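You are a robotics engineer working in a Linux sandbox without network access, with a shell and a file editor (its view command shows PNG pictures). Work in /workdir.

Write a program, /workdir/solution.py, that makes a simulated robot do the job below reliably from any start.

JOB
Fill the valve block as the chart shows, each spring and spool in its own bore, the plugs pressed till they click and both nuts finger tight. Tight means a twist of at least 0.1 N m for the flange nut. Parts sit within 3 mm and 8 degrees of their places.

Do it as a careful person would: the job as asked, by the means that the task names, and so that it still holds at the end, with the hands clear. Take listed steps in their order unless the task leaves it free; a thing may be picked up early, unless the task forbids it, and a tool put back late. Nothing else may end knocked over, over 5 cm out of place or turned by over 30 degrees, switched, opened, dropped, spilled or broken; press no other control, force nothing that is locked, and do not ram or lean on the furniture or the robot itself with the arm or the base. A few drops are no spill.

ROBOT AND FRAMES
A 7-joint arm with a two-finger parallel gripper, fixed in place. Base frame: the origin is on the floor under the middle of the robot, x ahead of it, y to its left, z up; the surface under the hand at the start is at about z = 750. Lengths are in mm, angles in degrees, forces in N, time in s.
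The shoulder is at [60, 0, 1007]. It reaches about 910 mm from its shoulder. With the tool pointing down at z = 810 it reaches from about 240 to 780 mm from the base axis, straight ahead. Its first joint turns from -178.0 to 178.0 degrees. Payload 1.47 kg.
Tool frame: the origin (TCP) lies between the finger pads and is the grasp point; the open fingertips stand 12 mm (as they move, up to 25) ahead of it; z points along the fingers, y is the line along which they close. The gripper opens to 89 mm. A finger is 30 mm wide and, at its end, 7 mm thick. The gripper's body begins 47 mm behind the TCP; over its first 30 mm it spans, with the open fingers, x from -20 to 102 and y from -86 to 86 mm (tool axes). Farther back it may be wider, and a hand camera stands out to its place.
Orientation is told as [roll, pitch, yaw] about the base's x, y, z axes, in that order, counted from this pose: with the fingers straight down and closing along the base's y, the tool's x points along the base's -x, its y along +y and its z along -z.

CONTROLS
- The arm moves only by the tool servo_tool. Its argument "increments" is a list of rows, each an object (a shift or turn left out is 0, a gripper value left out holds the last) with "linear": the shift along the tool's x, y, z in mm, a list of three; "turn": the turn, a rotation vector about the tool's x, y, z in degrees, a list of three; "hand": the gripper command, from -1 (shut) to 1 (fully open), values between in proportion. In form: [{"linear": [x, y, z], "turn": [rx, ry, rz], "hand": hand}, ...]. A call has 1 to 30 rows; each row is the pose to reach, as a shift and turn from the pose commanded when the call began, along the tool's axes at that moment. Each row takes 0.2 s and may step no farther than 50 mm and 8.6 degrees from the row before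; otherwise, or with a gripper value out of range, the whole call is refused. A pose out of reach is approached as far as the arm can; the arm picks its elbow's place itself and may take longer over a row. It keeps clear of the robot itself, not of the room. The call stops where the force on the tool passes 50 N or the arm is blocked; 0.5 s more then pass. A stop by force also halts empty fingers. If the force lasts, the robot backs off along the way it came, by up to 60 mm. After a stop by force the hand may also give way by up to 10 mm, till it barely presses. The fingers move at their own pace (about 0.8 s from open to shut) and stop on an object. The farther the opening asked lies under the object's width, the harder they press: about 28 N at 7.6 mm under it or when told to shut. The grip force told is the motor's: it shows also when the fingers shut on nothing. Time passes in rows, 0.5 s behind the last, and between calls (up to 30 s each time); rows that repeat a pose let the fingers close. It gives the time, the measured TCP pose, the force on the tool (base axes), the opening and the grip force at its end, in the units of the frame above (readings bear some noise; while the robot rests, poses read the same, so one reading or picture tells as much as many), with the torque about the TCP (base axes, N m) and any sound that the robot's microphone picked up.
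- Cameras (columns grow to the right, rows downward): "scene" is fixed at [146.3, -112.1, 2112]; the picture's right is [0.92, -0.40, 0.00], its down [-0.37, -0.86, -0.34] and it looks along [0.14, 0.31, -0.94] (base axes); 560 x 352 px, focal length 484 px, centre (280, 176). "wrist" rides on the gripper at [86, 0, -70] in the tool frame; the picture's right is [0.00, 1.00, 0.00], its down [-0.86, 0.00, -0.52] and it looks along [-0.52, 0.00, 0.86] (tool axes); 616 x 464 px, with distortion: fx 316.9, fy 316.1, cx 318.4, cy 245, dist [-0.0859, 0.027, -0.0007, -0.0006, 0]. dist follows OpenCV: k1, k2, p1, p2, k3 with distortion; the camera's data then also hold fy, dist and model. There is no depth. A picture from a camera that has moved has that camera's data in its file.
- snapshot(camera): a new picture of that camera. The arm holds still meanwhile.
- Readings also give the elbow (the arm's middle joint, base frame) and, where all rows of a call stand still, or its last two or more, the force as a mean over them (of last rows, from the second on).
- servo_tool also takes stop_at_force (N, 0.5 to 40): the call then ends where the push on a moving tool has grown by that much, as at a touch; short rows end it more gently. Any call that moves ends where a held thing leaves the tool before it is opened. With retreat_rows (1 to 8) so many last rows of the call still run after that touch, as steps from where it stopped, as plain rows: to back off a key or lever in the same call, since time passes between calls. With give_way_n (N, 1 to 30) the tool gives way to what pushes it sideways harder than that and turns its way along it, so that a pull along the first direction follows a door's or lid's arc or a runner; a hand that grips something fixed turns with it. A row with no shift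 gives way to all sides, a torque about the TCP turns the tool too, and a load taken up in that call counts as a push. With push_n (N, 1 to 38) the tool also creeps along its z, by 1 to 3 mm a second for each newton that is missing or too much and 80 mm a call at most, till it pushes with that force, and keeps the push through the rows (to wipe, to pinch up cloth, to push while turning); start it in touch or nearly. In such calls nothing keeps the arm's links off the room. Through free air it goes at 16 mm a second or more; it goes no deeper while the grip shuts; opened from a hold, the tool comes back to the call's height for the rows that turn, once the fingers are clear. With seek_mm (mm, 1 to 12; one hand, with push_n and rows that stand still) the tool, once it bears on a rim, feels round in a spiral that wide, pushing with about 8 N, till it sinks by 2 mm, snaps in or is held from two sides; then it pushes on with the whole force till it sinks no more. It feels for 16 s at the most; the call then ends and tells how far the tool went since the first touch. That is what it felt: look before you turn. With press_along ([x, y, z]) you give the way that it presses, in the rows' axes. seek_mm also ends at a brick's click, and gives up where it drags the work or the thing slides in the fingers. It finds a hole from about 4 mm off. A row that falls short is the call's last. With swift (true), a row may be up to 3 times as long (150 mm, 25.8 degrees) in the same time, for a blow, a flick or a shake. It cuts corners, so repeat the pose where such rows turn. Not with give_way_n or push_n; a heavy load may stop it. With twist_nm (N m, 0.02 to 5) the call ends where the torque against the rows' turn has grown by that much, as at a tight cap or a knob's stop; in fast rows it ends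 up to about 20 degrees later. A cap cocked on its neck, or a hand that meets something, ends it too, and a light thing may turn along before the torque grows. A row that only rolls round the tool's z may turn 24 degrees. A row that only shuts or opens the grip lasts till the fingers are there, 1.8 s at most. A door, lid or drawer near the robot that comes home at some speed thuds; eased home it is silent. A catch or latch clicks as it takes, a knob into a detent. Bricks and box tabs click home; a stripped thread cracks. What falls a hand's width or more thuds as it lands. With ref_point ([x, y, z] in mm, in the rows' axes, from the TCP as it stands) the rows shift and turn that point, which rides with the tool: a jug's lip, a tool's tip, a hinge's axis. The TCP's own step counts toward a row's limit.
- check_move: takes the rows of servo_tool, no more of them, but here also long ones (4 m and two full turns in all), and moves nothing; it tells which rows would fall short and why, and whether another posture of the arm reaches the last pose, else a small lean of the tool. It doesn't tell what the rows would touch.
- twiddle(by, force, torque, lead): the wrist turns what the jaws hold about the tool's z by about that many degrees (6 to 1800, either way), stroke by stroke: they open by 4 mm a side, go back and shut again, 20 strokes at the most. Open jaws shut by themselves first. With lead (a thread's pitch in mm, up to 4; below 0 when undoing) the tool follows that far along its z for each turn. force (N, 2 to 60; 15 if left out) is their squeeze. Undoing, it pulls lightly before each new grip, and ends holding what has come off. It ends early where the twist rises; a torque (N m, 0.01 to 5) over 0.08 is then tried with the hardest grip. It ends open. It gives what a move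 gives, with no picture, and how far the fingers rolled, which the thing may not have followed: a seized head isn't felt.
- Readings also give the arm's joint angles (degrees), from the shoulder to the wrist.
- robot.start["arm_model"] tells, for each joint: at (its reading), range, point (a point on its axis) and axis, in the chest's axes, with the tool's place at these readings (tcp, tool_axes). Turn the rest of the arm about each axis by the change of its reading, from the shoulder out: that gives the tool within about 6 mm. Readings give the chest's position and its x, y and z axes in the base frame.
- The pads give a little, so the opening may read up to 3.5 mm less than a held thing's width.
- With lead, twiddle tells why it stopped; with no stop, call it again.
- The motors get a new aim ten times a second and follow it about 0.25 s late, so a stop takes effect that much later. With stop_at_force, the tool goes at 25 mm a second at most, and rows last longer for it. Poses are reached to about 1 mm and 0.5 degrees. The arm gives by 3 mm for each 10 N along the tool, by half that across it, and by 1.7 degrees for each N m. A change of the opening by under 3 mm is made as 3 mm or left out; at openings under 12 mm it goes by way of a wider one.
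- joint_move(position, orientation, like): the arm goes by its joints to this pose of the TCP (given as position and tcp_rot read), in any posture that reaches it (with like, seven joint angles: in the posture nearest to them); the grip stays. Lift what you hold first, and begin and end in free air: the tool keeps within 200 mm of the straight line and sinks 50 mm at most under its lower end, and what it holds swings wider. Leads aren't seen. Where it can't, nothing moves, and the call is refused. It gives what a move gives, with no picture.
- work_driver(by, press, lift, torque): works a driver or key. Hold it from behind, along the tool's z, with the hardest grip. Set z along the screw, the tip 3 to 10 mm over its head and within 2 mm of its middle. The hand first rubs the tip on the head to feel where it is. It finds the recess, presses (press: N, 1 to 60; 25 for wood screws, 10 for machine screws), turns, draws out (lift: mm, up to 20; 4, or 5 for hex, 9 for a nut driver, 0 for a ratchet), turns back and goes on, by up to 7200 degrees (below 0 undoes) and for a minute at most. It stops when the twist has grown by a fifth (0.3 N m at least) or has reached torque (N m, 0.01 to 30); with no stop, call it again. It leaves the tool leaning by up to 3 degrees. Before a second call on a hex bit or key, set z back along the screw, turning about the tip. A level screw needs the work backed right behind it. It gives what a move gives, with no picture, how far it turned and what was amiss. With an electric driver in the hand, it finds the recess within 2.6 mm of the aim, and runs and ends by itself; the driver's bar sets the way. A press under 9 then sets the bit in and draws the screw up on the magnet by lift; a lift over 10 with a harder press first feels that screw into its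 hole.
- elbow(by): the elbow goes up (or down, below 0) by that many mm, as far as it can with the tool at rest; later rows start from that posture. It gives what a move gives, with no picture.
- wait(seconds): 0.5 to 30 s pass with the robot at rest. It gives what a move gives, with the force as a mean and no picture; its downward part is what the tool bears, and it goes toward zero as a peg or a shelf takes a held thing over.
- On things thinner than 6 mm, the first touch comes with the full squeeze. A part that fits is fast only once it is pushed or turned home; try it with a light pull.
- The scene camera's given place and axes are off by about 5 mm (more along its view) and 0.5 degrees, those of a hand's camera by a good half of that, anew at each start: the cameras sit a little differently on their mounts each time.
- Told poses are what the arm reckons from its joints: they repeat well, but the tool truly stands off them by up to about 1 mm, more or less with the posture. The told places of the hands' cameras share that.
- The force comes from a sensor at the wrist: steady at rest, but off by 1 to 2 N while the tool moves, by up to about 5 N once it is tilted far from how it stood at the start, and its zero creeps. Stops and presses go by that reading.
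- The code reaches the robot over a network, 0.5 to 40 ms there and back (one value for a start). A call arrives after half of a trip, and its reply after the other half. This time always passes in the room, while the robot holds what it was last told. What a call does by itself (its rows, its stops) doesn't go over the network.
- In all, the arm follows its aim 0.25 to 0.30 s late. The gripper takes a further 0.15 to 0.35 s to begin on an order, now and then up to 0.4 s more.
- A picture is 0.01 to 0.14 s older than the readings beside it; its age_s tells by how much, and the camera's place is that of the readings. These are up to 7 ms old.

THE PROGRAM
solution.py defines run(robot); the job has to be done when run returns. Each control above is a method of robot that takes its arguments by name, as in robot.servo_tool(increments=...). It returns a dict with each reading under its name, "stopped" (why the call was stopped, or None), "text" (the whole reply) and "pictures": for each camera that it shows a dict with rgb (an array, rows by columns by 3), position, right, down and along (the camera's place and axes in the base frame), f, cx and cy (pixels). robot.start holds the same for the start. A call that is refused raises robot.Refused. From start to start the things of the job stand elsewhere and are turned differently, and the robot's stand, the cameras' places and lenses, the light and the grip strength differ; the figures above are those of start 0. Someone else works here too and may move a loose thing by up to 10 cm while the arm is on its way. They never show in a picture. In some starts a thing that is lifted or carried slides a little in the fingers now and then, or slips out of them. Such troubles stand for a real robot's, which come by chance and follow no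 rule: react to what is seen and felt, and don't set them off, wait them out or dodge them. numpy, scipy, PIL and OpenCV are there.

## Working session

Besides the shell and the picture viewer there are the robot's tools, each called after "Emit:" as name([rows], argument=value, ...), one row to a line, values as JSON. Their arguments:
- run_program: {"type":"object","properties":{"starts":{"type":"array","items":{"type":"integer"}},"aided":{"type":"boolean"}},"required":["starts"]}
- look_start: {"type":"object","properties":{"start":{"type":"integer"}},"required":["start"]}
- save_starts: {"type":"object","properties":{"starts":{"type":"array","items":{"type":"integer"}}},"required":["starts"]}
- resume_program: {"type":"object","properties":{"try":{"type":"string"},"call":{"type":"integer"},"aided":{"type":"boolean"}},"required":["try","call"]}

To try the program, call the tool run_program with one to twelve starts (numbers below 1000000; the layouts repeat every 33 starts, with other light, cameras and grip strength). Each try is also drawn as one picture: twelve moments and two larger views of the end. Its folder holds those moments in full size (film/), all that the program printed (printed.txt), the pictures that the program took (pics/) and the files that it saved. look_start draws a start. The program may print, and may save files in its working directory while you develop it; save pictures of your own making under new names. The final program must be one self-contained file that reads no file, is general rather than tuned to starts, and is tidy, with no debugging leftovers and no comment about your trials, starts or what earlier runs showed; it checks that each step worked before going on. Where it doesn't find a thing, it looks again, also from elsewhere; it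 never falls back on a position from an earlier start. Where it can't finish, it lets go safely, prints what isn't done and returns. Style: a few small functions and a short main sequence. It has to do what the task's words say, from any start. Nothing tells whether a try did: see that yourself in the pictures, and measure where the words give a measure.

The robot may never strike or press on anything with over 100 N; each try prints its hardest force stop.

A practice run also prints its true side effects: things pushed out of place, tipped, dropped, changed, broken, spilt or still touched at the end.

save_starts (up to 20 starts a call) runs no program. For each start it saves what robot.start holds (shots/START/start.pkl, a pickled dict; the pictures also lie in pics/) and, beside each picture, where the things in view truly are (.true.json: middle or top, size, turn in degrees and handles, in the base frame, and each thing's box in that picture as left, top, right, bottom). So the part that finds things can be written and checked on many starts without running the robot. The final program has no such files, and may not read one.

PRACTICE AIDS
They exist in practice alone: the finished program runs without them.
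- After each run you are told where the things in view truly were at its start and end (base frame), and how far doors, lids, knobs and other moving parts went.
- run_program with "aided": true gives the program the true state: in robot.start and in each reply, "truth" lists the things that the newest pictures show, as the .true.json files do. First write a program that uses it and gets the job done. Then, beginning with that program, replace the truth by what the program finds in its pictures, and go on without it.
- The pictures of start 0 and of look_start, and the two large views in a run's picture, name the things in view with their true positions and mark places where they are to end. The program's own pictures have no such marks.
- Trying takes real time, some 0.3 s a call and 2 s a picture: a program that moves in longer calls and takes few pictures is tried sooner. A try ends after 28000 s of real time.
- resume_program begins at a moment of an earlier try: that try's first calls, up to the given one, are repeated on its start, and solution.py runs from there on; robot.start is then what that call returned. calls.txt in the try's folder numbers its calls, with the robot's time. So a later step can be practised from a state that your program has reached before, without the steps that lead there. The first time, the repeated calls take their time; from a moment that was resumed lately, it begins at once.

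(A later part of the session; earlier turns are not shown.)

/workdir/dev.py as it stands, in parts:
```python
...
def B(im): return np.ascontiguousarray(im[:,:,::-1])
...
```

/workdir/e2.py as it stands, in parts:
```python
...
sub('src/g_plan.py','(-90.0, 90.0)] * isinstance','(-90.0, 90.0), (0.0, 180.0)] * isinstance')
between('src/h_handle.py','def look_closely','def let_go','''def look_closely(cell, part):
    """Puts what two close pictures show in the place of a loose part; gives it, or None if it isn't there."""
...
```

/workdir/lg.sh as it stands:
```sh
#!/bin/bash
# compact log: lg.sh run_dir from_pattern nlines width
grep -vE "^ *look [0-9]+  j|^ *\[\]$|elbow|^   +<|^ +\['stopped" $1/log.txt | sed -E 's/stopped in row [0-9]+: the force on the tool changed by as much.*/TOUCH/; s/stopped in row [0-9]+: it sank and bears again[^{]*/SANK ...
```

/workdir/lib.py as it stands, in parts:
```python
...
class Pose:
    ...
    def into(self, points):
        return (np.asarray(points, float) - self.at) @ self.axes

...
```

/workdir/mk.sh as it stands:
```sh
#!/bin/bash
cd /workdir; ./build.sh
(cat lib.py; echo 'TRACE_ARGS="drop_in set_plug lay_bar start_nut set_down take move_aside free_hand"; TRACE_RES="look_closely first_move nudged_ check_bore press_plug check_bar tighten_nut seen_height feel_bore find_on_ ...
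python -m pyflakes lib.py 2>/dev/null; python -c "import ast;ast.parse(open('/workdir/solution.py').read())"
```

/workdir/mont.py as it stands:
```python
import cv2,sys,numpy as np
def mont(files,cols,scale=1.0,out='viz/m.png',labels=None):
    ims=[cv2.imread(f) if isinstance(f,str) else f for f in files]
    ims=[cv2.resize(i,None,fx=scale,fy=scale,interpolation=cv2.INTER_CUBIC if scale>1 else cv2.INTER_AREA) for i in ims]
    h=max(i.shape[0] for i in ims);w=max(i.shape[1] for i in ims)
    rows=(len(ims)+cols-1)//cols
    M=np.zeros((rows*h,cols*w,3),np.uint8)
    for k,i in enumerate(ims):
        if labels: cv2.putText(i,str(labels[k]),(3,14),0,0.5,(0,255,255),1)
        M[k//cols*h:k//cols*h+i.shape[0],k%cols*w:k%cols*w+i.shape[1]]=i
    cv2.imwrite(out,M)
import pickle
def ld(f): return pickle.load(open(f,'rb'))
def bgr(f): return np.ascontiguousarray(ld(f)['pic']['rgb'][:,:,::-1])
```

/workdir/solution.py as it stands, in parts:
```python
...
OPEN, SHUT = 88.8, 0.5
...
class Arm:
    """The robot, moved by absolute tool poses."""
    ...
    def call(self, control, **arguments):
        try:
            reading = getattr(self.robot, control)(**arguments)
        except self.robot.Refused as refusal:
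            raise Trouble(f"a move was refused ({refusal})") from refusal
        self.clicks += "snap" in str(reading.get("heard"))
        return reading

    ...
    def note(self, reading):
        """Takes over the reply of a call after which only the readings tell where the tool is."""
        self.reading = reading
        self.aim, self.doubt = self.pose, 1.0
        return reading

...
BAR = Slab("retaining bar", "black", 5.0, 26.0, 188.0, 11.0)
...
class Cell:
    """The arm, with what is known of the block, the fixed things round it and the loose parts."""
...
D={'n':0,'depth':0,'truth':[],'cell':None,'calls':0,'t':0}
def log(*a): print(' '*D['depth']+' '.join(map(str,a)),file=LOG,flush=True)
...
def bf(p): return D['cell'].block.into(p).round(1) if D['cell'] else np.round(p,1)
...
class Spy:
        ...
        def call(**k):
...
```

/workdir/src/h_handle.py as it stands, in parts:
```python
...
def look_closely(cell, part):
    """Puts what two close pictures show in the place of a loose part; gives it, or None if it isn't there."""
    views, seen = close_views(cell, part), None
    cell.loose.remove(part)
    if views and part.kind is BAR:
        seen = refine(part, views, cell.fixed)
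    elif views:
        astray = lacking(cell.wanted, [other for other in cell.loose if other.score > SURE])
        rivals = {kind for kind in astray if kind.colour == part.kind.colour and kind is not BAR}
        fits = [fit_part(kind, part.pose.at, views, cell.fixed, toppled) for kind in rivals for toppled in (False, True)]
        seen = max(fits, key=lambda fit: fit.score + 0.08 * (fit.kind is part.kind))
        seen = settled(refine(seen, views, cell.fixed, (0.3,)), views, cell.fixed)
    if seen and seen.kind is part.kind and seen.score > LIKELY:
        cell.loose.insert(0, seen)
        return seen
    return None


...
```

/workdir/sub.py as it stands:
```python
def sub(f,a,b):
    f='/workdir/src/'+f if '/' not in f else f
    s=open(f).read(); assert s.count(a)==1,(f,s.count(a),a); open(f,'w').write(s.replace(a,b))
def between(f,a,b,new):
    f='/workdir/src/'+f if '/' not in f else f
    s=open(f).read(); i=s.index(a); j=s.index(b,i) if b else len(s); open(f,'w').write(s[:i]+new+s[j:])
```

```bash
cd /workdir && python - <<'E'
from sub import *
sub('h_handle.py','''        rivals = {kind for kind in astray if kind.colour == part.kind.colour and kind is not BAR}
''','''        rivals = {part.kind} | {kind for kind in astray if kind.colour == part.kind.colour and kind is not BAR}
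''')
E
cat > chaos.py <<'E'
# dev only: let go of held parts at random moments of a carry
CH={'rng':None,'n':Counter()}
_follow=Arm.follow
def follow(arm,poses,gap=None,**o):
    c=D['cell']
    if CH['rng'] is None: CH['rng']=np.random.default_rng(int(abs(arm.reading['position'][0])*10)+CHSEED)
    rng=CH['rng']
    if c and c.held and not o and gap is None and 4<len(poses)<=30 and arm.gap>4 and CH.get('on') and CH['n'][CH['step']]<1 and rng.random()<(1.0 if c.held.kind is BAR else CHP):
        CH['n'][CH['step']]+=1
        k=int(rng.integers(len(poses)-1));rows=arm.rows(poses);h=2*(arm.gap+9)/OPEN-1
        rows=rows[:k]+[dict(r,hand=h) for r in rows[k:]]
        log('CHAOS',c.held.kind.name,k,len(poses),bf(poses[min(k+1,len(poses)-1)].at))
        arm.note(arm.call('servo_tool',increments=rows));arm.note(arm.call('servo_tool',increments=[{'hand':h}]*2+[{'hand':-1}]*4))
        return True
    return _follow(arm,poses,gap,**o)
Arm.follow=follow
_travel=Cell.travel
def travel(c,goal,gap=None):
    CH['on']=True
    try: return _travel(c,goal,gap)
    finally: CH['on']=False
Cell.travel=travel
_install=install
def install(cell,wording,*a):
    CH['step']=wording;return _install(cell,wording,*a)
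install.__name__='install'
CH['step']='none'
CHP,CHSEED=0.45,1
E
./mk.sh chaos.py; tail -3 solution.py
```

```text
install.__name__='install'
CH['step']='none'
CHP,CHSEED=0.45,1
```

Emit:
run_program(starts=[8,10,11,13,15,17], aided=true)

```text
start 8: the program ran to its end; ended at 1899 s after 1063 calls; force stops 0; side effects: none; picture: runs/019_start8/film.png
truly, at the start (base frame, mm): purple spring middle [386.0, 298.0, 761.0], turned 4.0 degrees; gold spool middle [223.0, 562.0, 771.0], turned -159.0 degrees; blue spring middle [471.0, 294.0, 763.0], turned 33.0 degrees; silver spool middle [179.0, 494.0, 769.0], turned 79.0 degrees; yellow spring middle [325.0, 487.0, 760.0], turned -71.0 degrees; red spool middle [453.0, 471.0, 772.0], turned -121.0 degrees; green spring middle [662.0, 202.0, 762.0], turned 132.0 degrees; black spool middle [253.0, 322.0, 770.0], turned 156.0 degrees; retaining bar middle [636.0, 120.0, 764.0], turned -45.0 degrees; bore plug middle [333.0, 229.0, 760.0], turned -160.0 degrees; bore plug middle [568.0, 422.0, 760.0], turned -28.0 degrees; bore plug middle [663.0, -34.0, 760.0], turned 153.0 degrees; bore plug middle [530.0, 231.0, 760.0], turned -173.0 degrees; flange nut middle [442.0, 208.0, 755.0], turned -161.0 degrees; flange nut middle [408.0, 241.0, 755.0], turned 38.0 degrees; seal kit middle [156.0, 594.0, 759.0], turned 41.0 degrees
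truly, at the end (base frame, mm): retaining bar middle [477.0, 297.0, 752.0], turned -44.0 degrees; bore plug middle [569.0, 294.0, 836.0], turned 95.0 degrees; flange nut middle [587.0, 276.0, 857.0], turned 19.0 degrees
truly, parts that move: blue mailer right inner wall turns from 90 (shut) to 0 (open) degrees: 0 at the start, 0 to 0 on the way, 0 at the end
Mishap: the purple spring slipped out of the fingers.
Mishap: the blue spring is no longer where it was.
Mishap: the yellow spring slipped out of the fingers.
Mishap: the green spring slipped out of the fingers.
Mishap: the bore plug slipped out of the fingers.
Mishap: the retaining bar slipped out of the fingers.
Mishap: the flange nut slipped out of the fingers.
The valve block is filled, its plugs have clicked and both nuts are tight.

start 10: the program ran to its end; ended at 2729 s after 1794 calls; force stops 0; side effects: none; picture: runs/019_start10/film.png
truly, at the start (base frame, mm): purple spring middle [513.0, 224.0, 761.0], turned 108.0 degrees; gold spool middle [615.0, 209.0, 771.0], turned 96.0 degrees; blue spring middle [546.0, 283.0, 763.0], turned -161.0 degrees; silver spool middle [530.0, 542.0, 769.0], turned 16.0 degrees; yellow spring middle [290.0, 507.0, 760.0], turned -30.0 degrees; red spool middle [456.0, 522.0, 772.0], turned 25.0 degrees; green spring middle [321.0, 343.0, 762.0], turned 138.0 degrees; black spool middle [482.0, 278.0, 770.0], turned -81.0 degrees; retaining bar middle [707.0, 120.0, 764.0], turned -45.0 degrees; bore plug middle [437.0, 254.0, 760.0], turned 86.0 degrees; bore plug middle [469.0, 442.0, 760.0], turned 105.0 degrees; bore plug middle [723.0, 1.0, 760.0], turned 168.0 degrees; bore plug middle [611.0, 125.0, 760.0], turned -63.0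 degrees; flange nut middle [847.0, 23.0, 755.0], turned -4.0 degrees; flange nut middle [540.0, 130.0, 755.0], turned 162.0 degrees
truly, at the end (base frame, mm): retaining bar middle [561.0, 257.0, 752.0], turned -47.0 degrees; bore plug middle [588.0, 345.0, 836.0], turned 26.0 degrees; bore plug middle [614.0, 320.0, 836.0], turned 31.0 degrees; bore plug middle [563.0, 371.0, 836.0], turned 123.0 degrees; bore plug middle [639.0, 294.0, 836.0], turned -137.0 degrees; flange nut middle [626.0, 63.0, 758.0], turned -81.0 degrees; flange nut middle [545.0, 120.0, 755.0], turned 163.0 degrees
truly, parts that move: blue mailer right inner wall turns from 90 (shut) to 0 (open) degrees: 0 at the start, 0 to 0 on the way, 0 at the end
Mishap: the flange nut slipped out of the fingers.
Mishap: the blue spring slipped out of the fingers.
Mishap: the silver spool slipped out of the fingers.
Mishap: the red spool slipped out of the fingers.
Mishap: the green spring slipped out of the fingers.
Mishap: the black spool slipped out of the fingers.
Mishap: the bore plug slipped out of the fingers.
Mishap: the retaining bar slipped out of the fingers.
Mishap: there is no way to bring the retaining bar to its place.
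Mishap: there is no way to bring the retaining bar to its place.
Mishap: there is no way to bring the retaining bar to its place.
Mishap: there is no way to bring the retaining bar to its place.
Stopped: the retaining bar could not be fitted. Not done: bar on the studs, nut 1, nut 2.

start 11: the program ran to its end; ended at 2508 s after 1597 calls; force stops 0; side effects: none; picture: runs/019_start11/film.png
truly, at the start (base frame, mm): purple spring middle [480.0, 242.0, 761.0], turned -146.0 degrees; gold spool middle [506.0, 457.0, 777.0], turned 137.0 degrees; blue spring middle [476.0, 582.0, 763.0], turned -134.0 degrees; silver spool middle [331.0, 628.0, 769.0], turned -124.0 degrees; yellow spring middle [699.0, 444.0, 760.0], turned -122.0 degrees; red spool middle [275.0, 442.0, 772.0], turned -64.0 degrees; green spring middle [312.0, 663.0, 762.0], turned 127.0 degrees; black spool middle [479.0, 379.0, 770.0], turned 149.0 degrees; retaining bar middle [707.0, 191.0, 764.0], turned -45.0 degrees; bore plug middle [640.0, 476.0, 760.0], turned 170.0 degrees; bore plug middle [729.0, 404.0, 760.0], turned -19.0 degrees; bore plug middle [528.0, 298.0, 760.0], turned -86.0 degrees; bore plug middle [510.0, 180.0, 760.0], turned -22.0 degrees; flange nut middle [615.0, 271.0, 755.0], turned 133.0 degrees; flange nut middle [604.0, 168.0, 755.0], turned -179.0 degrees
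truly, at the end (base frame, mm): retaining bar middle [601.0, 403.0, 849.0], turned -45.0 degrees; flange nut middle [504.0, 234.0, 758.0], turned 101.0 degrees; flange nut middle [544.0, 460.0, 857.0], turned 173.0 degrees
truly, parts that move: blue mailer right inner wall turns from 90 (shut) to 0 (open) degrees: 0 at the start, 0 to 0 on the way, 0 at the end
Mishap: the purple spring slipped out of the fingers.
Mishap: the red spool slipped out of the fingers.
Mishap: the green spring slipped out of the fingers.
Mishap: the black spool slipped out of the fingers.
Mishap: the bore plug slipped out of the fingers.
Mishap: the bore plug slipped out of the fingers.
Mishap: the bore plug slipped out of the fingers.
Mishap: the retaining bar slipped out of the fingers.
Mishap: the flange nut slipped out of the fingers.
Mishap: there is no way to bring the flange nut to its place.
Mishap: the fingers missed the flange nut.
Mishap: there is no way to bring the flange nut to its place.
Mishap: the fingers missed the flange nut.
Stopped: the flange nut could not be fitted. Not done: nut 2.

start 13: the program ran to its end; ended at 1955 s after 1147 calls; force stops 0; side effects: valve plug0 on the floor; planet gear3 was pushed out of place; picture: runs/019_start13/film.png
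truly, at the start (base frame, mm): purple spring middle [102.0, 544.0, 761.0], turned -84.0 degrees; gold spool middle [141.0, 434.0, 771.0], turned -178.0 degrees; blue spring middle [-69.0, 701.0, 763.0], turned 38.0 degrees; silver spool middle [374.0, 506.0, 769.0], turned -160.0 degrees; yellow spring middle [126.0, 790.0, 760.0], turned -120.0 degrees; red spool middle [-27.0, 509.0, 772.0], turned -16.0 degrees; green spring middle [273.0, 432.0, 762.0], turned 102.0 degrees; black spool middle [141.0, 681.0, 770.0], turned -105.0 degrees; retaining bar middle [353.0, 332.0, 764.0], turned -45.0 degrees; bore plug middle [344.0, 169.0, 760.0], turned -91.0 degrees; bore plug middle [497.0, 337.0, 760.0], turned 91.0 degrees; bore plug middle [325.0, 557.0, 760.0], turned -154.0 degrees; bore plug middle [497.0, 212.0, 760.0], turned 74.0 degrees; flange nut middle [229.0, 371.0, 755.0], turned -108.0 degrees; flange nut middle [275.0, 305.0, 755.0], turned 98.0 degrees
truly, at the end (base frame, mm): retaining bar middle [353.0, 332.0, 764.0], turned -45.0 degrees; flange nut middle [229.0, 371.0, 755.0], turned -108.0 degrees; flange nut middle [273.0, 306.0, 755.0], turned 98.0 degrees
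truly, parts that move: blue mailer right lid wing turns from 90 (shut) to 0 (open) degrees: 0 at the start, 0 to 0 on the way, 0 at the end; blue mailer right inner wall turns from 90 (shut) to 0 (open) degrees: 0 at the start, 0 to 0 on the way, 0 at the end; blue mailer right wall top turns from 90 (shut) to 0 (open) degrees: 0 at the start, 0 to 0 on the way, 0 at the end; blue mailer right outer wall turns from 90 (shut) to 0 (open) degrees: -0 at the start, -0 to -0 on the way, -0 at the end
Mishap: the blue spring slipped out of the fingers.
Mishap: the yellow spring slipped out of the fingers.
Mishap: the green spring slipped out of the fingers.
Mishap: the black spool slipped out of the fingers.
Mishap: the bore plug slipped out of the fingers.
Mishap: the bore plug slipped out of the fingers.
Mishap: the bore plug slipped out of the fingers.
Mishap: the fingers missed the bore plug.
Mishap: the fingers missed the bore plug.
Mishap: the fingers met something on their way to the bore plug.
Stopped: the bore plug could not be fitted. Not done: plug in bore 3, plug in bore 4, bar on the studs, nut 1, nut 2.

start 15: the program ran to its end; ended at 761 s after 574 calls; force stops 0; side effects: none; picture: runs/019_start15/film.png
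truly, at the start (base frame, mm): purple spring middle [368.0, 338.0, 761.0], turned 176.0 degrees; gold spool middle [492.0, 410.0, 771.0], turned -148.0 degrees; blue spring middle [407.0, 277.0, 763.0], turned -96.0 degrees; silver spool middle [444.0, 177.0, 769.0], turned -147.0 degrees; yellow spring middle [495.0, 479.0, 760.0], turned -169.0 degrees; red spool middle [410.0, 431.0, 772.0], turned 11.0 degrees; green spring middle [466.0, 248.0, 762.0], turned 52.0 degrees; black spool middle [600.0, 555.0, 770.0], turned 31.0 degrees; retaining bar middle [435.0, 35.0, 764.0], turned -90.0 degrees; bore plug middle [564.0, 388.0, 760.0], turned 91.0 degrees; bore plug middle [516.0, -102.0, 760.0], turned 105.0 degrees; bore plug middle [365.0, 47.0, 760.0], turned 167.0 degrees; flange nut middle [561.0, 94.0, 755.0], turned 20.0 degrees; flange nut middle [569.0, 216.0, 755.0], turned -34.0 degrees; pinion pin middle [370.0, -194.0, 772.0], turned -90.0 degrees; planet pinion middle [465.0, -225.0, 760.0], turned -83.0 degrees
truly, at the end (base frame, mm): gold spool middle [472.0, 293.0, 771.0], turned -80.0 degrees; blue spring middle [407.0, 277.0, 763.0], turned -96.0 degrees; silver spool middle [444.0, 177.0, 769.0], turned -147.0 degrees; yellow spring middle [495.0, 479.0, 760.0], turned -169.0 degrees; red spool middle [410.0, 431.0, 772.0], turned 11.0 degrees; green spring middle [466.0, 248.0, 762.0], turned 52.0 degrees; black spool middle [600.0, 555.0, 770.0], turned 31.0 degrees; retaining bar middle [435.0, 35.0, 764.0], turned -90.0 degrees; bore plug middle [564.0, 388.0, 760.0], turned 91.0 degrees; bore plug middle [302.0, 110.0, 760.0], turned 156.0 degrees; bore plug middle [516.0, -102.0, 760.0], turned 105.0 degrees; bore plug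 middle [365.0, 47.0, 760.0], turned 167.0 degrees; flange nut middle [561.0, 94.0, 755.0], turned 20.0 degrees
truly, parts that move: blue mailer right inner wall turns from 90 (shut) to 0 (open) degrees: 0 at the start, 0 to 0 on the way, 0 at the end; blue mailer right wall top turns from 90 (shut) to 0 (open) degrees: 0 at the start, 0 to 0 on the way, 0 at the end; blue mailer right front ear turns from 90 (shut) to 0 (open) degrees: -0 at the start, -0 to -0 on the way, -0 at the end; blue mailer right back ear turns from 90 (shut) to 0 (open) degrees: 0 at the start, 0 to 0 on the way, 0 at the end; blue mailer right outer wall turns from 90 (shut) to 0 (open) degrees: -0 at the start, -0 to -0 on the way, -0 at the end
Mishap: the gold spool slipped out of the fingers.
Mishap: the gold spool was not found.
Mishap: the gold spool was not found.
Mishap: the gold spool was not found.
Mishap: the fingers missed the gold spool.
Stopped: the gold spool could not be fitted. Not done: gold spool in bore 1, blue spring in bore 2, silver spool in bore 2, yellow spring in bore 3, red spool in bore 3, green spring in bore 4, black spool in bore 4, plug in bore 1, plug in bore 2, plug in bore 3, plug in bore 4, bar on the studs, nut 1, nut 2.

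start 17: the program ran to its end; ended at 2365 s after 1377 calls; force stops 0; side effects: none; picture: runs/019_start17/film.png
truly, at the start (base frame, mm): purple spring middle [421.0, 212.0, 761.0], turned 134.0 degrees; gold spool middle [521.0, 290.0, 771.0], turned 62.0 degrees; blue spring middle [410.0, 423.0, 763.0], turned -45.0 degrees; silver spool middle [263.0, 358.0, 769.0], turned -87.0 degrees; yellow spring middle [464.0, 297.0, 760.0], turned 2.0 degrees; red spool middle [435.0, 648.0, 772.0], turned -43.0 degrees; green spring middle [479.0, 586.0, 762.0], turned -75.0 degrees; black spool middle [187.0, 464.0, 770.0], turned -82.0 degrees; retaining bar middle [636.0, 191.0, 764.0], turned -45.0 degrees; bore plug middle [831.0, 188.0, 760.0], turned 63.0 degrees; bore plug middle [604.0, 102.0, 760.0], turned 88.0 degrees; bore plug middle [775.0, 135.0, 760.0], turned 45.0 degrees; bore plug middle [438.0, 375.0, 760.0], turned -17.0 degrees; flange nut middle [480.0, 336.0, 755.0], turned -112.0 degrees; seal kit middle [156.0, 665.0, 759.0], turned 41.0 degrees
truly, at the end (base frame, mm): retaining bar middle [530.0, 403.0, 849.0], turned -45.0 degrees; flange nut middle [474.0, 460.0, 857.0], turned -4.0 degrees; flange nut middle [587.0, 346.0, 857.0], turned 176.0 degrees
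truly, parts that move: blue mailer right inner wall turns from 90 (shut) to 0 (open) degrees: 0 at the start, 0 to 0 on the way, 0 at the end; blue mailer right wall top turns from 90 (shut) to 0 (open) degrees: 0 at the start, 0 to 0 on the way, 0 at the end; blue mailer right front ear turns from 90 (shut) to 0 (open) degrees: -0 at the start, -0 to -0 on the way, -0 at the end; blue mailer right back ear turns from 90 (shut) to 0 (open) degrees: 0 at the start, 0 to 0 on the way, 0 at the end; blue mailer right outer wall turns from 90 (shut) to 0 (open) degrees: -0 at the start, -0 to -0 on the way, -0 at the end; blue mailer right lid wing turns from 90 (shut) to 0 (open) degrees: 0 at the start, 0 to 0 on the way, 0 at the end
Mishap: the gold spool slipped out of the fingers.
Mishap: the gold spool slipped out of the fingers.
Mishap: the yellow spring slipped out of the fingers.
Mishap: the red spool slipped out of the fingers.
Mishap: the black spool slipped out of the fingers.
Mishap: the bore plug slipped out of the fingers.
Mishap: the bore plug slipped out of the fingers.
Mishap: the retaining bar slipped out of the fingers.
The valve block is filled, its plugs have clicked and both nuts are tight.
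```

```bash
cd /workdir && ./lg.sh runs/019_start8 "lay_bar" 45 190
```

```text
lay_bar( retaining bar 0.00) call 867 t1373
 lc -> <retaining bar [225. -74.8 -68.6] ax1.00 s1.10 err[-0.1 0.1 0.9]t0>
 <move c0.5 lean 0/0 side -0/0 grip 0,-10 goal [ 0. 0. 23.5]>
 take( <retaining bar [225. -74.8 -68.6] ax1.00 s1.10 err[-0.1 0.1 0.9]t0> <move c0.5 lean 0/0 side -0/0 grip 0,-10 goal [ 0. 0. 23.5]>) call 879 t1390
 lower -> 0.45
 CHAOS retaining bar 14 17 [ -6.3 -38.2 54.4]
 . {} [-0.4 0.2 53.3] [0.5, 0.0, -1.5] [0.01, 0.09, -0.01] gap 35.6 {'heard': 'thud'} 
 TROUBLE the retaining bar slipped out of the fingers
free_hand() call 890 t1408
 in block: []
 seen_height -> 1.20
check_bar -> True
start_nut( flange nut -80.00) call 900 t1420
 lc -> <flange nut [ -22. -150.6 -78.5] ax1.00 s0.78 err[-0.4 0.1 0. ]t0>
 <move c0.4 lean 0/0 side 75/90 grip 0,-2 goal [-80. 0. 30.5]>
 take( <flange nut [ -22. -150.6 -78.5] ax1.00 s0.78 err[-0.4 0.1 0. ]t0> <move c0.4 lean 0/0 side 75/90 grip 0,-2 goal [-80. 0. 30.5]>) call 909 t1431
 lower -> -0.07
 CHAOS flange nut 8 12 [-82.3 -73.5 65.2]
 . {} [-80.4 -0.7 64.6] [0.9, 0.2, -1.4] [-0.03, 0.13, 0.0] gap 23.9 {'heard': 'thud'} 
 TROUBLE the flange nut slipped out of the fingers
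free_hand() call 920 t1450
 in block: []
 seen_height -> inf
tighten_nut -> False
start_nut( flange nut -80.00) call 930 t1464
 lc -> <flange nut [ 25.5 -149.5 -78.5] ax1.00 s0.76 err[-0.1 0.3 0. ]t0>
 <move c0.4 lean 0/0 side 75/90 grip 0,-2 goal [-80. 0. 30.5]>
 take( <flange nut [ 25.5 -149.5 -78.5] ax1.00 s0.76 err[-0.1 0.3 0. ]t0> <move c0.4 lean 0/0 side 75/90 grip 0,-2 goal [-80. 0. 30.5]>) call 938 t1471
 lower -> -0.07
 . {'f': 3.0} [-80. 0.1 52.9] [0.8, 0.5, -0.2] [-0.02, 0.11, 0.01] gap 14.4 TOUCH
 lower -> 4.00
 . twiddle {'by': 1080, 'lead': np.float64(1.25), 'torque': 0.2} [-80.2 0.9 47.8] [0.8, 0.3, -0.8] [-0.03, 0.13, 0.01] gap 22.4 {'fingers rolled': 1080.0, 'strokes': 7} 
 in block: [('flange nu', [-79.6, 1.0], 855.0, 0)]
 seen_height -> 3.70
 lower -> 0.43
 . twiddle {'by': 720, 'lead': np.float64(1.25), 'torque': 0.2} [-80.1 0.6 46.7] [0.6, 0.3, -1.0] [-0.04, 0.08, 0.0] gap 21.1 {'fingers rolled': 720.0, 'strokes': 5} 
 . twiddle {'by': 720, 'lead': np.float64(1.25), 'torque': 0.2} [-80.8 0.9 45.3] [1.0, 0.5, -0.9] [-0.07, 0.14, 0.0] gap 20.4 the twist at the wrist rose to the torque asked for {'fingers ro
 in block: [('flange nu', [-79.6, 1.0], 851.0, 0)]
 seen_height -> 0.40
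tighten_nut -> True
start_nut( flange nut 80.00) call 977 t1655
 survey [-3.39 2.24 -1.26 -0.07 -0.05 0.03 2.88] [529.62 332.07 834. ]
 lc -> <flange nut [-82.6 -92.4 -78.5] ax1.00 s0.88 err[-0.1 0.1 0. ]t0>
 <move c0.5 lean 0/0 side 120/75 grip 0,-2 goal [80. -0. 30.5]>
 take( <flange nut [-82.6 -92.4 -78.5] ax1.00 s0.88 err[-0.1 0.1 0. ]t0> <move c0.5 lean 0/0 side 120/75 grip 0,-2 goal [80. -0. 30.5]>) call 1020 t1698
 lower -> 1.73
```

```bash
cd /workdir && ./lg.sh runs/019_start10 "lay_bar" 34 170; echo =====; ./lg.sh runs/019_start15 "drop_in\( gold" 40 170 | grep -v "find_on"; grep "<gold" runs/019_start15/log.txt | cut -c1-120 | head -20
```

```text
lay_bar( retaining bar 0.00) call 1171 t1868
 lc -> <retaining bar [224.9 -74.2 -68.9] ax1.00 s0.94 err[ 0.6 -0.9 0.6]t0>
 <move c0.4 lean 0/0 side 0/0 grip 0,-10 goal [ 0. 0. 23.5]>
 take( <retaining bar [224.9 -74.2 -68.9] ax1.00 s0.94 err[ 0.6 -0.9 0.6]t0> <move c0.4 lean 0/0 side 0/0 grip 0,-10 goal [ 0. 0. 23.5]>) call 1183 t1885
 lower -> -0.65
 CHAOS retaining bar 11 14 [-0.5 0. 66. ]
 TROUBLE the retaining bar slipped out of the fingers
free_hand() call 1194 t1903
 in block: []
 seen_height -> inf
check_bar -> False
lay_bar( retaining bar 0.00) call 1204 t1915
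 survey [-1.08 3.56 0.84 0.25 -0.07 0.11 2.9 ] [601.46 330.85 834. ]
 lc -> <retaining bar [ 24.3 -81.2 -80.6] ax1.00 s1.11 err[ 0.1 -0.6 0.9]t0>
 None
 move_aside( <retaining bar [ 24.3 -81.2 -80.6] ax1.00 s1.11 err[ 0.1 -0.6 0.9]t0>) call 1247 t1965
 None
 lc -> <flange nut [ 100.2 -186. -78.5] ax1.00 s0.73 err[ 0.4 -1.4 0. ]t0>
 <move c0.4 lean 0/0 side 60/59 grip 0,-2 goal [ 110.1 -189.9 -78.5]>
 take( <flange nut [ 100.2 -186. -78.5] ax1.00 s0.73 err[ 0.4 -1.4 0. ]t0> <move c0.4 lean 0/0 side 60/59 grip 0,-2 goal [ 110.1 -189.9 -78.5]>) call 1256 t1976
 lower -> -0.37
 set_down( <flange nut [ 110.1 -189.9 -78.5] ax1.00 s0.00 err[ 4.6 -11.2 0. ]t0> 13.78) call 1264 t1990
 lower -> 1.00
 lc -> <retaining bar [ 24.3 -81.2 -81.2] ax1.00 s1.10 err[ 0.1 -0.6 0.3]t0>
 None
 move_aside( <retaining bar [ 24.3 -81.2 -81.2] ax1.00 s1.10 err[ 0.1 -0.6 0.3]t0>) call 1279 t2010
 None
 lc -> <flange nut [ 110.5 -190.3 -78.5] ax1.00 s0.70 err[-0.4 -0.8 0. ]t0>
 <move c0.4 lean 0/0 side 60/59 grip 0,-2 goal [ 110.1 -189.9 -78.5]>
 take( <flange nut [ 110.5 -190.3 -78.5] ax1.00 s0.70 err[-0.4 -0.8 0. ]t0> <move c0.4 lean 0/0 side 60/59 grip 0,-2 goal [ 110.1 -189.9 -78.5]>) call 1288 t2023
 lower -> -0.07
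 set_down( <flange nut [ 110.1 -189.9 -78.5] ax1.00 s0.00 err[-0.4 -0.2 0. ]t0> 13.78) call 1296 t2035
 . {'f': 3.0} [ 109.9 -190.1 -56.2] [0.0, -0.5, 0.4] [0.07, 0.01, 0.0] gap 13.1 TOUCH
 lower -> 0.80
 lc -> <retaining bar [ 24.3 -80.7 -80.6] ax1.00 s1.09 err[ 0.4 -0.3 0.9]t0>
=====
drop_in( gold spool -54.00) call 105 t147
 lc -> <gold spool [-150. -17.4 -62.5] ax1.00 s0.73 err[0.4 0.3 0. ]t0>
 <move c1.8 lean 0/0 side 135/-180 grip 8,12 goal [-54. -0. -9.5]>
 take( <gold spool [-150. -17.4 -62.5] ax1.00 s0.73 err[0.4 0.3 0. ]t0> <move c1.8 lean 0/0 side 135/-180 grip 8,12 goal [-54. -0. -9.5]>) call 114 t156
 lower -> 0.62
 CHAOS gold spool 19 22 [-29. -25.8 83.9]
 . {} [-46.5 -0.7 84.3] [0.2, 0.1, -0.2] [-0.02, 0.04, 0.0] gap 23.1 {'heard': 'thud'} 
 TROUBLE the gold spool slipped out of the fingers
free_hand() call 125 t178
 . {'f': 3.0} [-53.8 0. 24.5] [-0.2, 0.3, 0.7] [-0.05, -0.02, 0.01] gap 0.0 TOUCH
 lower -> 3.70
 feel_bore -> -0.30
 in block: [('purple sp', [-53.7, 0.1], 764.0, 0)]
 colour [291.259, 0.295, 0.015]
check_bore -> False
drop_in( gold spool -54.00) call 137 t195
 survey [ 1.39 -2.55 -2.34 0.03 -0.11 -0.02 2.02] [509.97 260.31 834. ]
 survey [ 1.39 -2.55 -2.34 0.03 -0.11 -0.02 2.02] [509.97 260.31 834. ]
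 check_move would fall short: row 24 (row 24: joint 7 at its end (1 is at the shoulder); short by 1.0 mm and 81.0 degrees; another posture of the arm reaches the last pos
 . joint_move {} [ 64.1 -147.9 265.7] [0.0, 0.4, 0.1] [-0.06, 0.01, 0.0] gap 23.1 [33.0, -22.5, -0.1, 117.3, 0.1, 85.2, -57.3]
 lc -> None
 survey [ 1.39 -2.55 -2.34 0.03 -0.11 -0.02 2.02] [509.97 260.31 834. ]
 TROUBLE the gold spool was not found
free_hand() call 254 t328
 . {'f': 3.0} [-54.1 0. 24.7] [0.0, 0.1, 1.1] [-0.05, 0.07, 0.0] gap 0.0 TOUCH
 lower -> 3.90
 feel_bore -> -0.10
 in block: [('purple sp', [-53.7, 0.1], 764.0, 0)]
 colour [317.531, 0.272, 0.013]
check_bore -> False
drop_in( gold spool -54.00) call 266 t357
 survey [ 1.39 -2.55 -2.34 0.03 -0.11 -0.02 2.02] [509.97 260.31 834. ]
 survey [ 1.39 -2.55 -2.34 0.03 -0.11 -0.02 2.02] [509.97 260.31 834. ]
 survey [ 1.39 -2.55 -2.34 0.03 -0.11 -0.02 2.02] [509.97 260.31 834. ]
 TROUBLE the gold spool was not found
free_hand() call 369 t480
   <gold spool [-150.6  -17.4  -61.9] ax1.00 s0.73 err[0.5 0.9 0.6]t0>
 look_closely -> <gold spool [-150.   -17.4  -62.5] ax1.00 s0.73 err[0.4 0.3 0. ]t0>
 take( <gold spool [-150.   -17.4  -62.5] ax1.00 s0.73 err[0.4 0.3 0. ]t0> <move c1.8 lean 0/0 side 135/-180 grip 8,12 g
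  find_on_block -> <gold spool [-12.   -6.9  12. ] ax-0.19 s0.15 err[ 31.  -22.7  75. ]t24>
    <gold spool [-36.  -42.7 -62.5] ax1.00 s0.36 err[-4.8  1.3  0.5]t24>
  find_on_block -> <gold spool [42.6 -4.7  6.6] ax0.00 s0.14 err[ 33.3 -77.3  69.6]t24>
  find_on_block -> <gold spool [38.  15.5  4.8] ax0.09 s0.13 err[ 53.5 -72.7  67.8]t24>
  find_on_block -> <gold spool [-60.2  18.7  20.3] ax1.00 s0.12 err[56.6 25.5 83.3]t24>
  find_on_block -> <gold spool [27.6 -3.3  7.8] ax-0.03 s0.12 err[ 34.7 -62.3  70.8]t24>
    <gold spool [-35.4 -42.7 -61.9] ax1.00 s0.39 err[-4.8  0.7  1.1]t24>
  find_on_block -> <gold spool [-41.8   2.1   9. ] ax-0.13 s0.14 err[40.   7.1 72. ]t24>
  find_on_block -> <gold spool [-27.8  -4.5   7.8] ax-0.06 s0.14 err[33.4 -6.9 70.8]t24>
    <gold spool [-35.4 -43.3 -62.5] ax1.00 s0.37 err[-5.4  0.7  0.5]t24>
 look_closely -> <gold spool [-34.5 -38.3 -62.5] ax-1.00 s0.36 err[-0.4 -0.2  0.5]t24>
 move_aside( <gold spool [-34.5 -38.3 -62.5] ax-1.00 s0.36 err[-0.4 -0.2  0.5]t24>) call 552 t722
  take( <gold spool [-34.5 -38.3 -62.5] ax-1.00 s0.36 err[-0.4 -0.2  0.5]t24> <move c5.8 lean 52/-38 side 90/-132 grip 0
```

```bash
cd /workdir && ./lg.sh runs/019_start11 "CHAOS flange" 200 175 | grep -E "CHAOS|lc ->|^ <move|take|TROUBLE|survey" | sed -E 's/take\( <[^>]*> /take /; s/survey.*/survey/' | head -44
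```

```text
 CHAOS flange nut 8 12 [ 63.2 -63.2 65.4]
 TROUBLE the flange nut slipped out of the fingers
 survey
 lc -> <flange nut [ 15.8 -179.5 -78.5] ax-1.00 s0.75 err[0.3 0. 0. ]t180>
 <move c5.1 lean 52/-38 side 75/163 grip -12,-2 goal [ 50.1 -190. -60.5]>
 take <move c5.1 lean 52/-38 side 75/163 grip -12,-2 goal [ 50.1 -190. -60.5]>) call 1210 t1946
 survey
 lc -> <flange nut [ 56.1 -192.9 -78.5] ax-1.00 s0.74 err[0.3 0.1 0. ]t180>
 <move c5.1 lean 52/-38 side 75/163 grip -12,-2 goal [ 50.1 -190. -60.5]>
 take <move c5.1 lean 52/-38 side 75/163 grip -12,-2 goal [ 50.1 -190. -60.5]>) call 1271 t2047
 survey
 lc -> <flange nut [ 42.7 -192.5 -76.1] ax-0.22 s0.67 err[0.1 0.8 0.4]t103>
 <move c1.6 lean 5/-8 side 160/73 grip 12,-3 goal [ 50.1 -190. -75.5]>
 take <move c1.6 lean 5/-8 side 160/73 grip 12,-3 goal [ 50.1 -190. -75.5]>) call 1333 t2147
 lc -> <flange nut [ 49.4 -190.7 -75.8] ax-0.22 s0.72 err[0.1 0.3 0.7]t103>
 <move c1.4 lean 5/-8 side 67/73 grip 12,-4 goal [ 50.1 -190. -75.5]>
 take <move c1.4 lean 5/-8 side 67/73 grip 12,-4 goal [ 50.1 -190. -75.5]>) call 1355 t2178
 TROUBLE there is no way to bring the flange nut to its place
 lc -> <flange nut [ 50. -192.7 -76.1] ax-0.22 s0.76 err[0.2 0.5 0.4]t103>
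 <move c1.4 lean 5/-8 side 73/73 grip 12,-3 goal [ 50.1 -190. -75.5]>
 take <move c1.4 lean 5/-8 side 73/73 grip 12,-3 goal [ 50.1 -190. -75.5]>) call 1388 t2222
 lc -> <flange nut [ 49.5 -190.6 -75.8] ax-0.22 s0.71 err[0.3 0.3 0.7]t103>
 <move c1.4 lean 5/-8 side 64/73 grip 12,-4 goal [ 50.1 -190. -75.5]>
 take <move c1.4 lean 5/-8 side 64/73 grip 12,-4 goal [ 50.1 -190. -75.5]>) call 1410 t2251
 lc -> <flange nut [ 50.8 -192.1 -76.1] ax-0.22 s0.76 err[0.1 0.3 0.4]t103>
 <move c1.4 lean 5/-8 side 71/73 grip 12,-3 goal [ 50.1 -190. -75.5]>
 take <move c1.4 lean 5/-8 side 71/73 grip 12,-3 goal [ 50.1 -190. -75.5]>) call 1432 t2281
 lc -> <flange nut [ 49.6 -191.2 -75.8] ax-0.19 s0.70 err[-0. -0.1 0.7]t103>
 <move c1.3 lean 11/0 side 65/73 grip 12,-1 goal [ 50.1 -190. -75.5]>
 take <move c1.3 lean 11/0 side 65/73 grip 12,-1 goal [ 50.1 -190. -75.5]>) call 1454 t2310
 TROUBLE the fingers missed the flange nut
 TROUBLE the fingers missed the flange nut
 TROUBLE the fingers missed the flange nut
 lc -> <flange nut [ 54.7 -189.3 -76.4] ax-0.22 s0.78 err[-0.1 -0.4 0.1]t103>
 <move c1.4 lean 5/-8 side 62/73 grip 12,-3 goal [ 50.1 -190. -75.5]>
 take <move c1.4 lean 5/-8 side 62/73 grip 12,-3 goal [ 50.1 -190. -75.5]>) call 1479 t2344
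 lc -> <flange nut [ 50.3 -192. -75.8] ax-0.22 s0.75 err[-0.1 0.8 0.7]t103>
 <move c1.4 lean 5/-8 side 77/73 grip 12,-4 goal [ 50.1 -190. -75.5]>
 take <move c1.4 lean 5/-8 side 77/73 grip 12,-4 goal [ 50.1 -190. -75.5]>) call 1501 t2373
 lc -> <flange nut [ 48.8 -190.9 -75.8] ax-0.22 s0.74 err[-0.4 0.6 0.7]t103>
 <move c1.4 lean 5/-8 side 67/73 grip 12,-4 goal [ 50.1 -190. -75.5]>
 take <move c1.4 lean 5/-8 side 67/73 grip 12,-4 goal [ 50.1 -190. -75.5]>) call 1523 t2402
 lc -> <flange nut [ 49.2 -191.5 -75.8] ax-0.22 s0.74 err[ 0.5 -0.1 0.7]t103>
 <move c1.4 lean 5/-8 side 70/73 grip 12,-4 goal [ 50.1 -190. -75.5]>
```

```bash
cd /workdir && grep -n "CHAOS bore" runs/019_start13/log.txt; ./lg.sh runs/019_start13 "CHAOS bore" 300 175 | grep -E "CHAOS|lc ->|take|TROUBLE|survey|heard|press_plug" | sed -E 's/take\( <[^>]*> /take /; s/survey.*/survey/' | head -60
```

```text
390: CHAOS bore plug 7 23 [ 200.  -147.7   13.1]
423: CHAOS bore plug 17 21 [-18.4   0.1  66. ]
483:   CHAOS bore plug 2 18 [-26.9 100.1  66. ]
 CHAOS bore plug 7 23 [ 200. -147.7 13.1]
 . {} [-49.9 0.1 63.7] [-0.4, 0.2, -0.8] [-0.01, -0.06, -0.03] gap 32.6 {'heard': 'thud, thud'} 
 TROUBLE the bore plug slipped out of the fingers
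press_plug -> False
 lc -> <bore plug [322.7 30. -74. ] ax1.00 s0.86 err[0.4 0.4 0. ]t0>
 take <move c0.7 lean 0/0 side 90/-180 grip 4,-0 goal [-54. 0. 2.]>) call 714 t1084
 . {'push_n': 34} [-54.6 0.2 36.4] [-5.8, -18.1, 32.7] [-0.46, 0.11, 0.03] gap 0.0 {'heard': 'snap'} 
press_plug -> True
 lc -> <bore plug [ 45.8 64.3 -74. ] ax1.00 s0.84 err[0.7 0.4 0. ]t0>
 take <move c1.0 lean 0/0 side -90/165 grip 0,-0 goal [-18. -0. 2.]>) call 745 t1140
 CHAOS bore plug 17 21 [-18.4 0.1 66. ]
 TROUBLE the bore plug slipped out of the fingers
press_plug -> False
 lc -> <bore plug [411.5 -59.4 -74. ] ax1.00 s0.84 err[ 0. -0.6 0. ]t0>
 take <move c0.5 lean 0/0 side 75/165 grip 0,-0 goal [-18. -0. 2.]>) call 780 t1227
 . {'push_n': 34} [-19.2 0.3 36.4] [-6.1, -15.5, 33.1] [-0.52, 0.18, 0.0] gap 0.0 {'heard': 'snap'} 
press_plug -> True
 survey
 lc -> <bore plug [-27.2 103.5 -72. ] ax-0.00 s0.51 err[ 0.8 -0.3 -0. ]t90>
 take <move c1.3 lean 0/0 side -81/-143 grip -4,-4 goal [ -49.8 -120.1 -72. ]>) call 848 t1331
 CHAOS bore plug 2 18 [-26.9 100.1 66. ]
 . {} [ -53. -122.5 -37. ] [-0.3, -0.5, -0.1] [0.07, -0.03, -0.04] gap 28.9 {'heard': 'thud'} 
 TROUBLE the bore plug slipped out of the fingers
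 TROUBLE the bore plug slipped out of the fingers
 TROUBLE the bore plug slipped out of the fingers
press_plug -> False
 lc -> <bore plug [484.9 39.6 -74. ] ax1.00 s0.38 err[ 383.9 -327.3 -76. ]t0>
 take <move c2.4 lean 15/15 side 75/30 grip -10,1 goal [18. 0. 2.]>) call 882 t1414
 TROUBLE the fingers missed the bore plug
 TROUBLE the fingers missed the bore plug
press_plug -> False
 lc -> None
 survey
 lc -> <bore plug [-196.6 61.8 -73.5] ax0.22 s0.68 err[ 0.4 -0.1 -1.5]t74>
 take <move c2.3 lean -20/-8 side 14/127 grip 4,-5 goal [ -49.8 -120.1 -72. ]>) call 975 t1577
 lc -> None
 lc -> <bore plug [ -50.9 -119.2 -72. ] ax-0.00 s0.53 err[ 0.6 -0.1 -0. ]t90>
 take <move c5.4 lean 52/-38 side 128/-173 grip 0,3 goal [ -49.8 -120.1 -74. ]>) call 998 t1629
 lc -> <bore plug [ -49.4 -119.9 -74. ] ax1.00 s0.81 err[0.2 0.3 0. ]t0>
 take <move c0.5 lean 0/0 side 120/165 grip 0,-0 goal [18. 0. 2.]>) call 1022 t1674
 . {} [27.9 3.1 49.7] [7.2, -11.0, 6.1] [-0.24, -0.32, 0.02] gap 24.1 {'heard': 'pop'} 
press_plug -> False
 survey
 lc -> <bore plug [484.9 -45.3 -74. ] ax1.00 s0.45 err[ 282.9 -347.4 -84. ]t0>
 take <move c0.5 lean 0/0 side 60/165 grip 0,-0 goal [18. 0. 2.]>) call 1092 t1805
 TROUBLE the fingers missed the bore plug
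 TROUBLE the fingers missed the bore plug
press_plug -> False
 lc -> <bore plug [484.4 -46.1 -74. ] ax1.00 s0.36 err[ 282. -346.7 -84. ]t0>
 take <move c0.5 lean 0/0 side 60/165 grip 0,-0 goal [18. 0. 2.]>) call 1124 t1886
 TROUBLE the fingers met something on their way to the bore plug
 TROUBLE the fingers met something on their way to the bore plug
press_plug -> False
```

```bash
cd /workdir && grep -A14 "call 1022" runs/019_start13/log.txt | cut -c1-420; grep -h "heard" runs/01[89]*/log.txt | grep -oE "'heard': '[^']*'" | sort | uniq -c; grep -n "pop" runs/019_start13/calls.txt | cut -c1-300
```

```text
 take( <bore plug [ -49.4 -119.9  -74. ] ax1.00 s0.81 err[0.2 0.3 0. ]t0> <move c0.5 lean 0/0 side 120/165 grip 0,-0 goal [18.  0.  2.]>) call 1022 t1674
  look 152  j [ 1  0 43  7]
  lower -> 0.18
 . servo_tool {} [27.9  3.1 49.7] [7.2, -11.0, 6.1] [-0.24, -0.32, 0.02] gap 24.1  {'heard': 'pop'} 
  . servo_tool {'stop_at_force': 3.0} [27.1  4.1 49.9] [0.0, -1.0, -1.1] [0.01, -0.13, -0.03] gap 23.7 stopped in row 2: the force on the tool changed by as much as was asked; the commanded pose now lies on the ro  
 lower -> 22.90
 . servo_tool {'push_n': 10, 'seek_mm': 3} [34.3  5.2 42.9] [-0.3, -1.0, -0.3] [0.02, -0.12, -0.02] gap 23.7 stopped in row 15: it sank and bears again, or is held from two sides; the commanded pose is now the measured  {'the tool went since the first touch': [5.3, -4.3, -5.1]} 
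   . servo_tool {'stop_at_force': 3.0} [17.6 -0.3 44.3] [-1.1, -0.6, 0.1] [0.03, -0.17, -0.03] gap 0.0 stopped in row 6: the force on the tool changed by as much as was asked; the commanded pose now lies on the ro  
  lower -> 11.70
  . servo_tool {'push_n': 6, 'seek_mm': 3} [13.2  1.1 44.4] [-3.1, -0.8, 3.6] [0.02, -0.1, -0.01] gap 0.0  {'the tool went since the first touch': [-2.5, 3.5, 0.1]} 
  lower -> 11.70
  . servo_tool {'push_n': 6, 'seek_mm': 3} [22.7 -0.2 44.7] [0.7, 1.9, 5.3] [0.15, -0.22, -0.03] gap 0.0  {'the tool went since the first touch': [2.6, -3.7, 0.3]} 
   . servo_tool {'stop_at_force': 3.0} [18.2 -0.3 44.4] [-1.0, -0.2, -0.6] [-0.01, -0.15, -0.02] gap 0.0 stopped in row 5: the force on the tool changed by as much as was asked; the commanded pose now lies on the ro  
  lower -> 11.80
 feel_bore -> 7.80
      1 'heard': 'pop'
     62 'heard': 'snap'
     14 'heard': 'thud'
      1 'heard': 'thud, thud'
```

```bash
cd /workdir && grep -A24 "call 1022" runs/019_start13/log.txt | grep -E "look [0-9]" | head -5; sed -n '1028,1036p' runs/019_start13/calls.txt | cut -c1-260; python - <<'E'
from dev import *
d='runs/019_start13'
ims=[]
for n in (152,153,156,157):
    dd=pickle.load(open(f'{d}/v{n:03d}.pkl','rb'));blk=Pose(**dd['block'])
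    print(n,[(t['name'],blk.into(t['centre']).round(),t['tilt']) for t in dd['truth'] if 'plug' in t['name']])
    ims.append(B(dd['rgb']))
cv2.imwrite('viz/m.png',np.vstack([np.hstack(ims[:2]),np.hstack(ims[2:])]))
E
```

```text
  look 152  j [ 1  0 43  7]
  look 153  j [ -5 -25  34  38]
  look 154  j [-39 -32  36   0]
  look 155  j [-11  14  22 -22]
  look 156  j [  4 -16  22  25]
1028 1684.2 s servo_tool
1029 1686.0 s servo_tool
1030 1687.6 s servo_tool
1031 1687.7 s check_move
1032 1691.4 s servo_tool
1033 1692.4 s servo_tool
1034 1703.6 s servo_tool
1035 1705.5 s servo_tool
1036 1707.3 s servo_tool
152 [('bore plug', array([ 2293., -1503.,  -822.]), 90), ('bore plug', array([-55.,  -0.,   2.]), 0), ('bore plug', array([ -49., -120.,  -74.]), 0), ('bore plug', array([-18.,  -0.,   2.]), 0)]
153 [('bore plug', array([ 2293., -1503.,  -822.]), 90), ('bore plug', array([-55.,  -0.,   2.]), 0), ('bore plug', array([39.,  1., 10.]), 0), ('bore plug', array([-19.,   1.,   3.]), 0)]
156 [('bore plug', array([ 2293., -1503.,  -822.]), 90), ('bore plug', array([-55.,  -0.,   2.]), 0), ('bore plug', array([39.,  1., 10.]), 0), ('bore plug', array([-19.,   1.,   3.]), 0)]
157 [('bore plug', array([ 2293., -1503.,  -822.]), 90), ('bore plug', array([-55.,  -0.,   2.]), 0), ('bore plug', array([39.,  1., 10.]), 0), ('bore plug', array([-19.,   1.,   3.]), 0)]
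```

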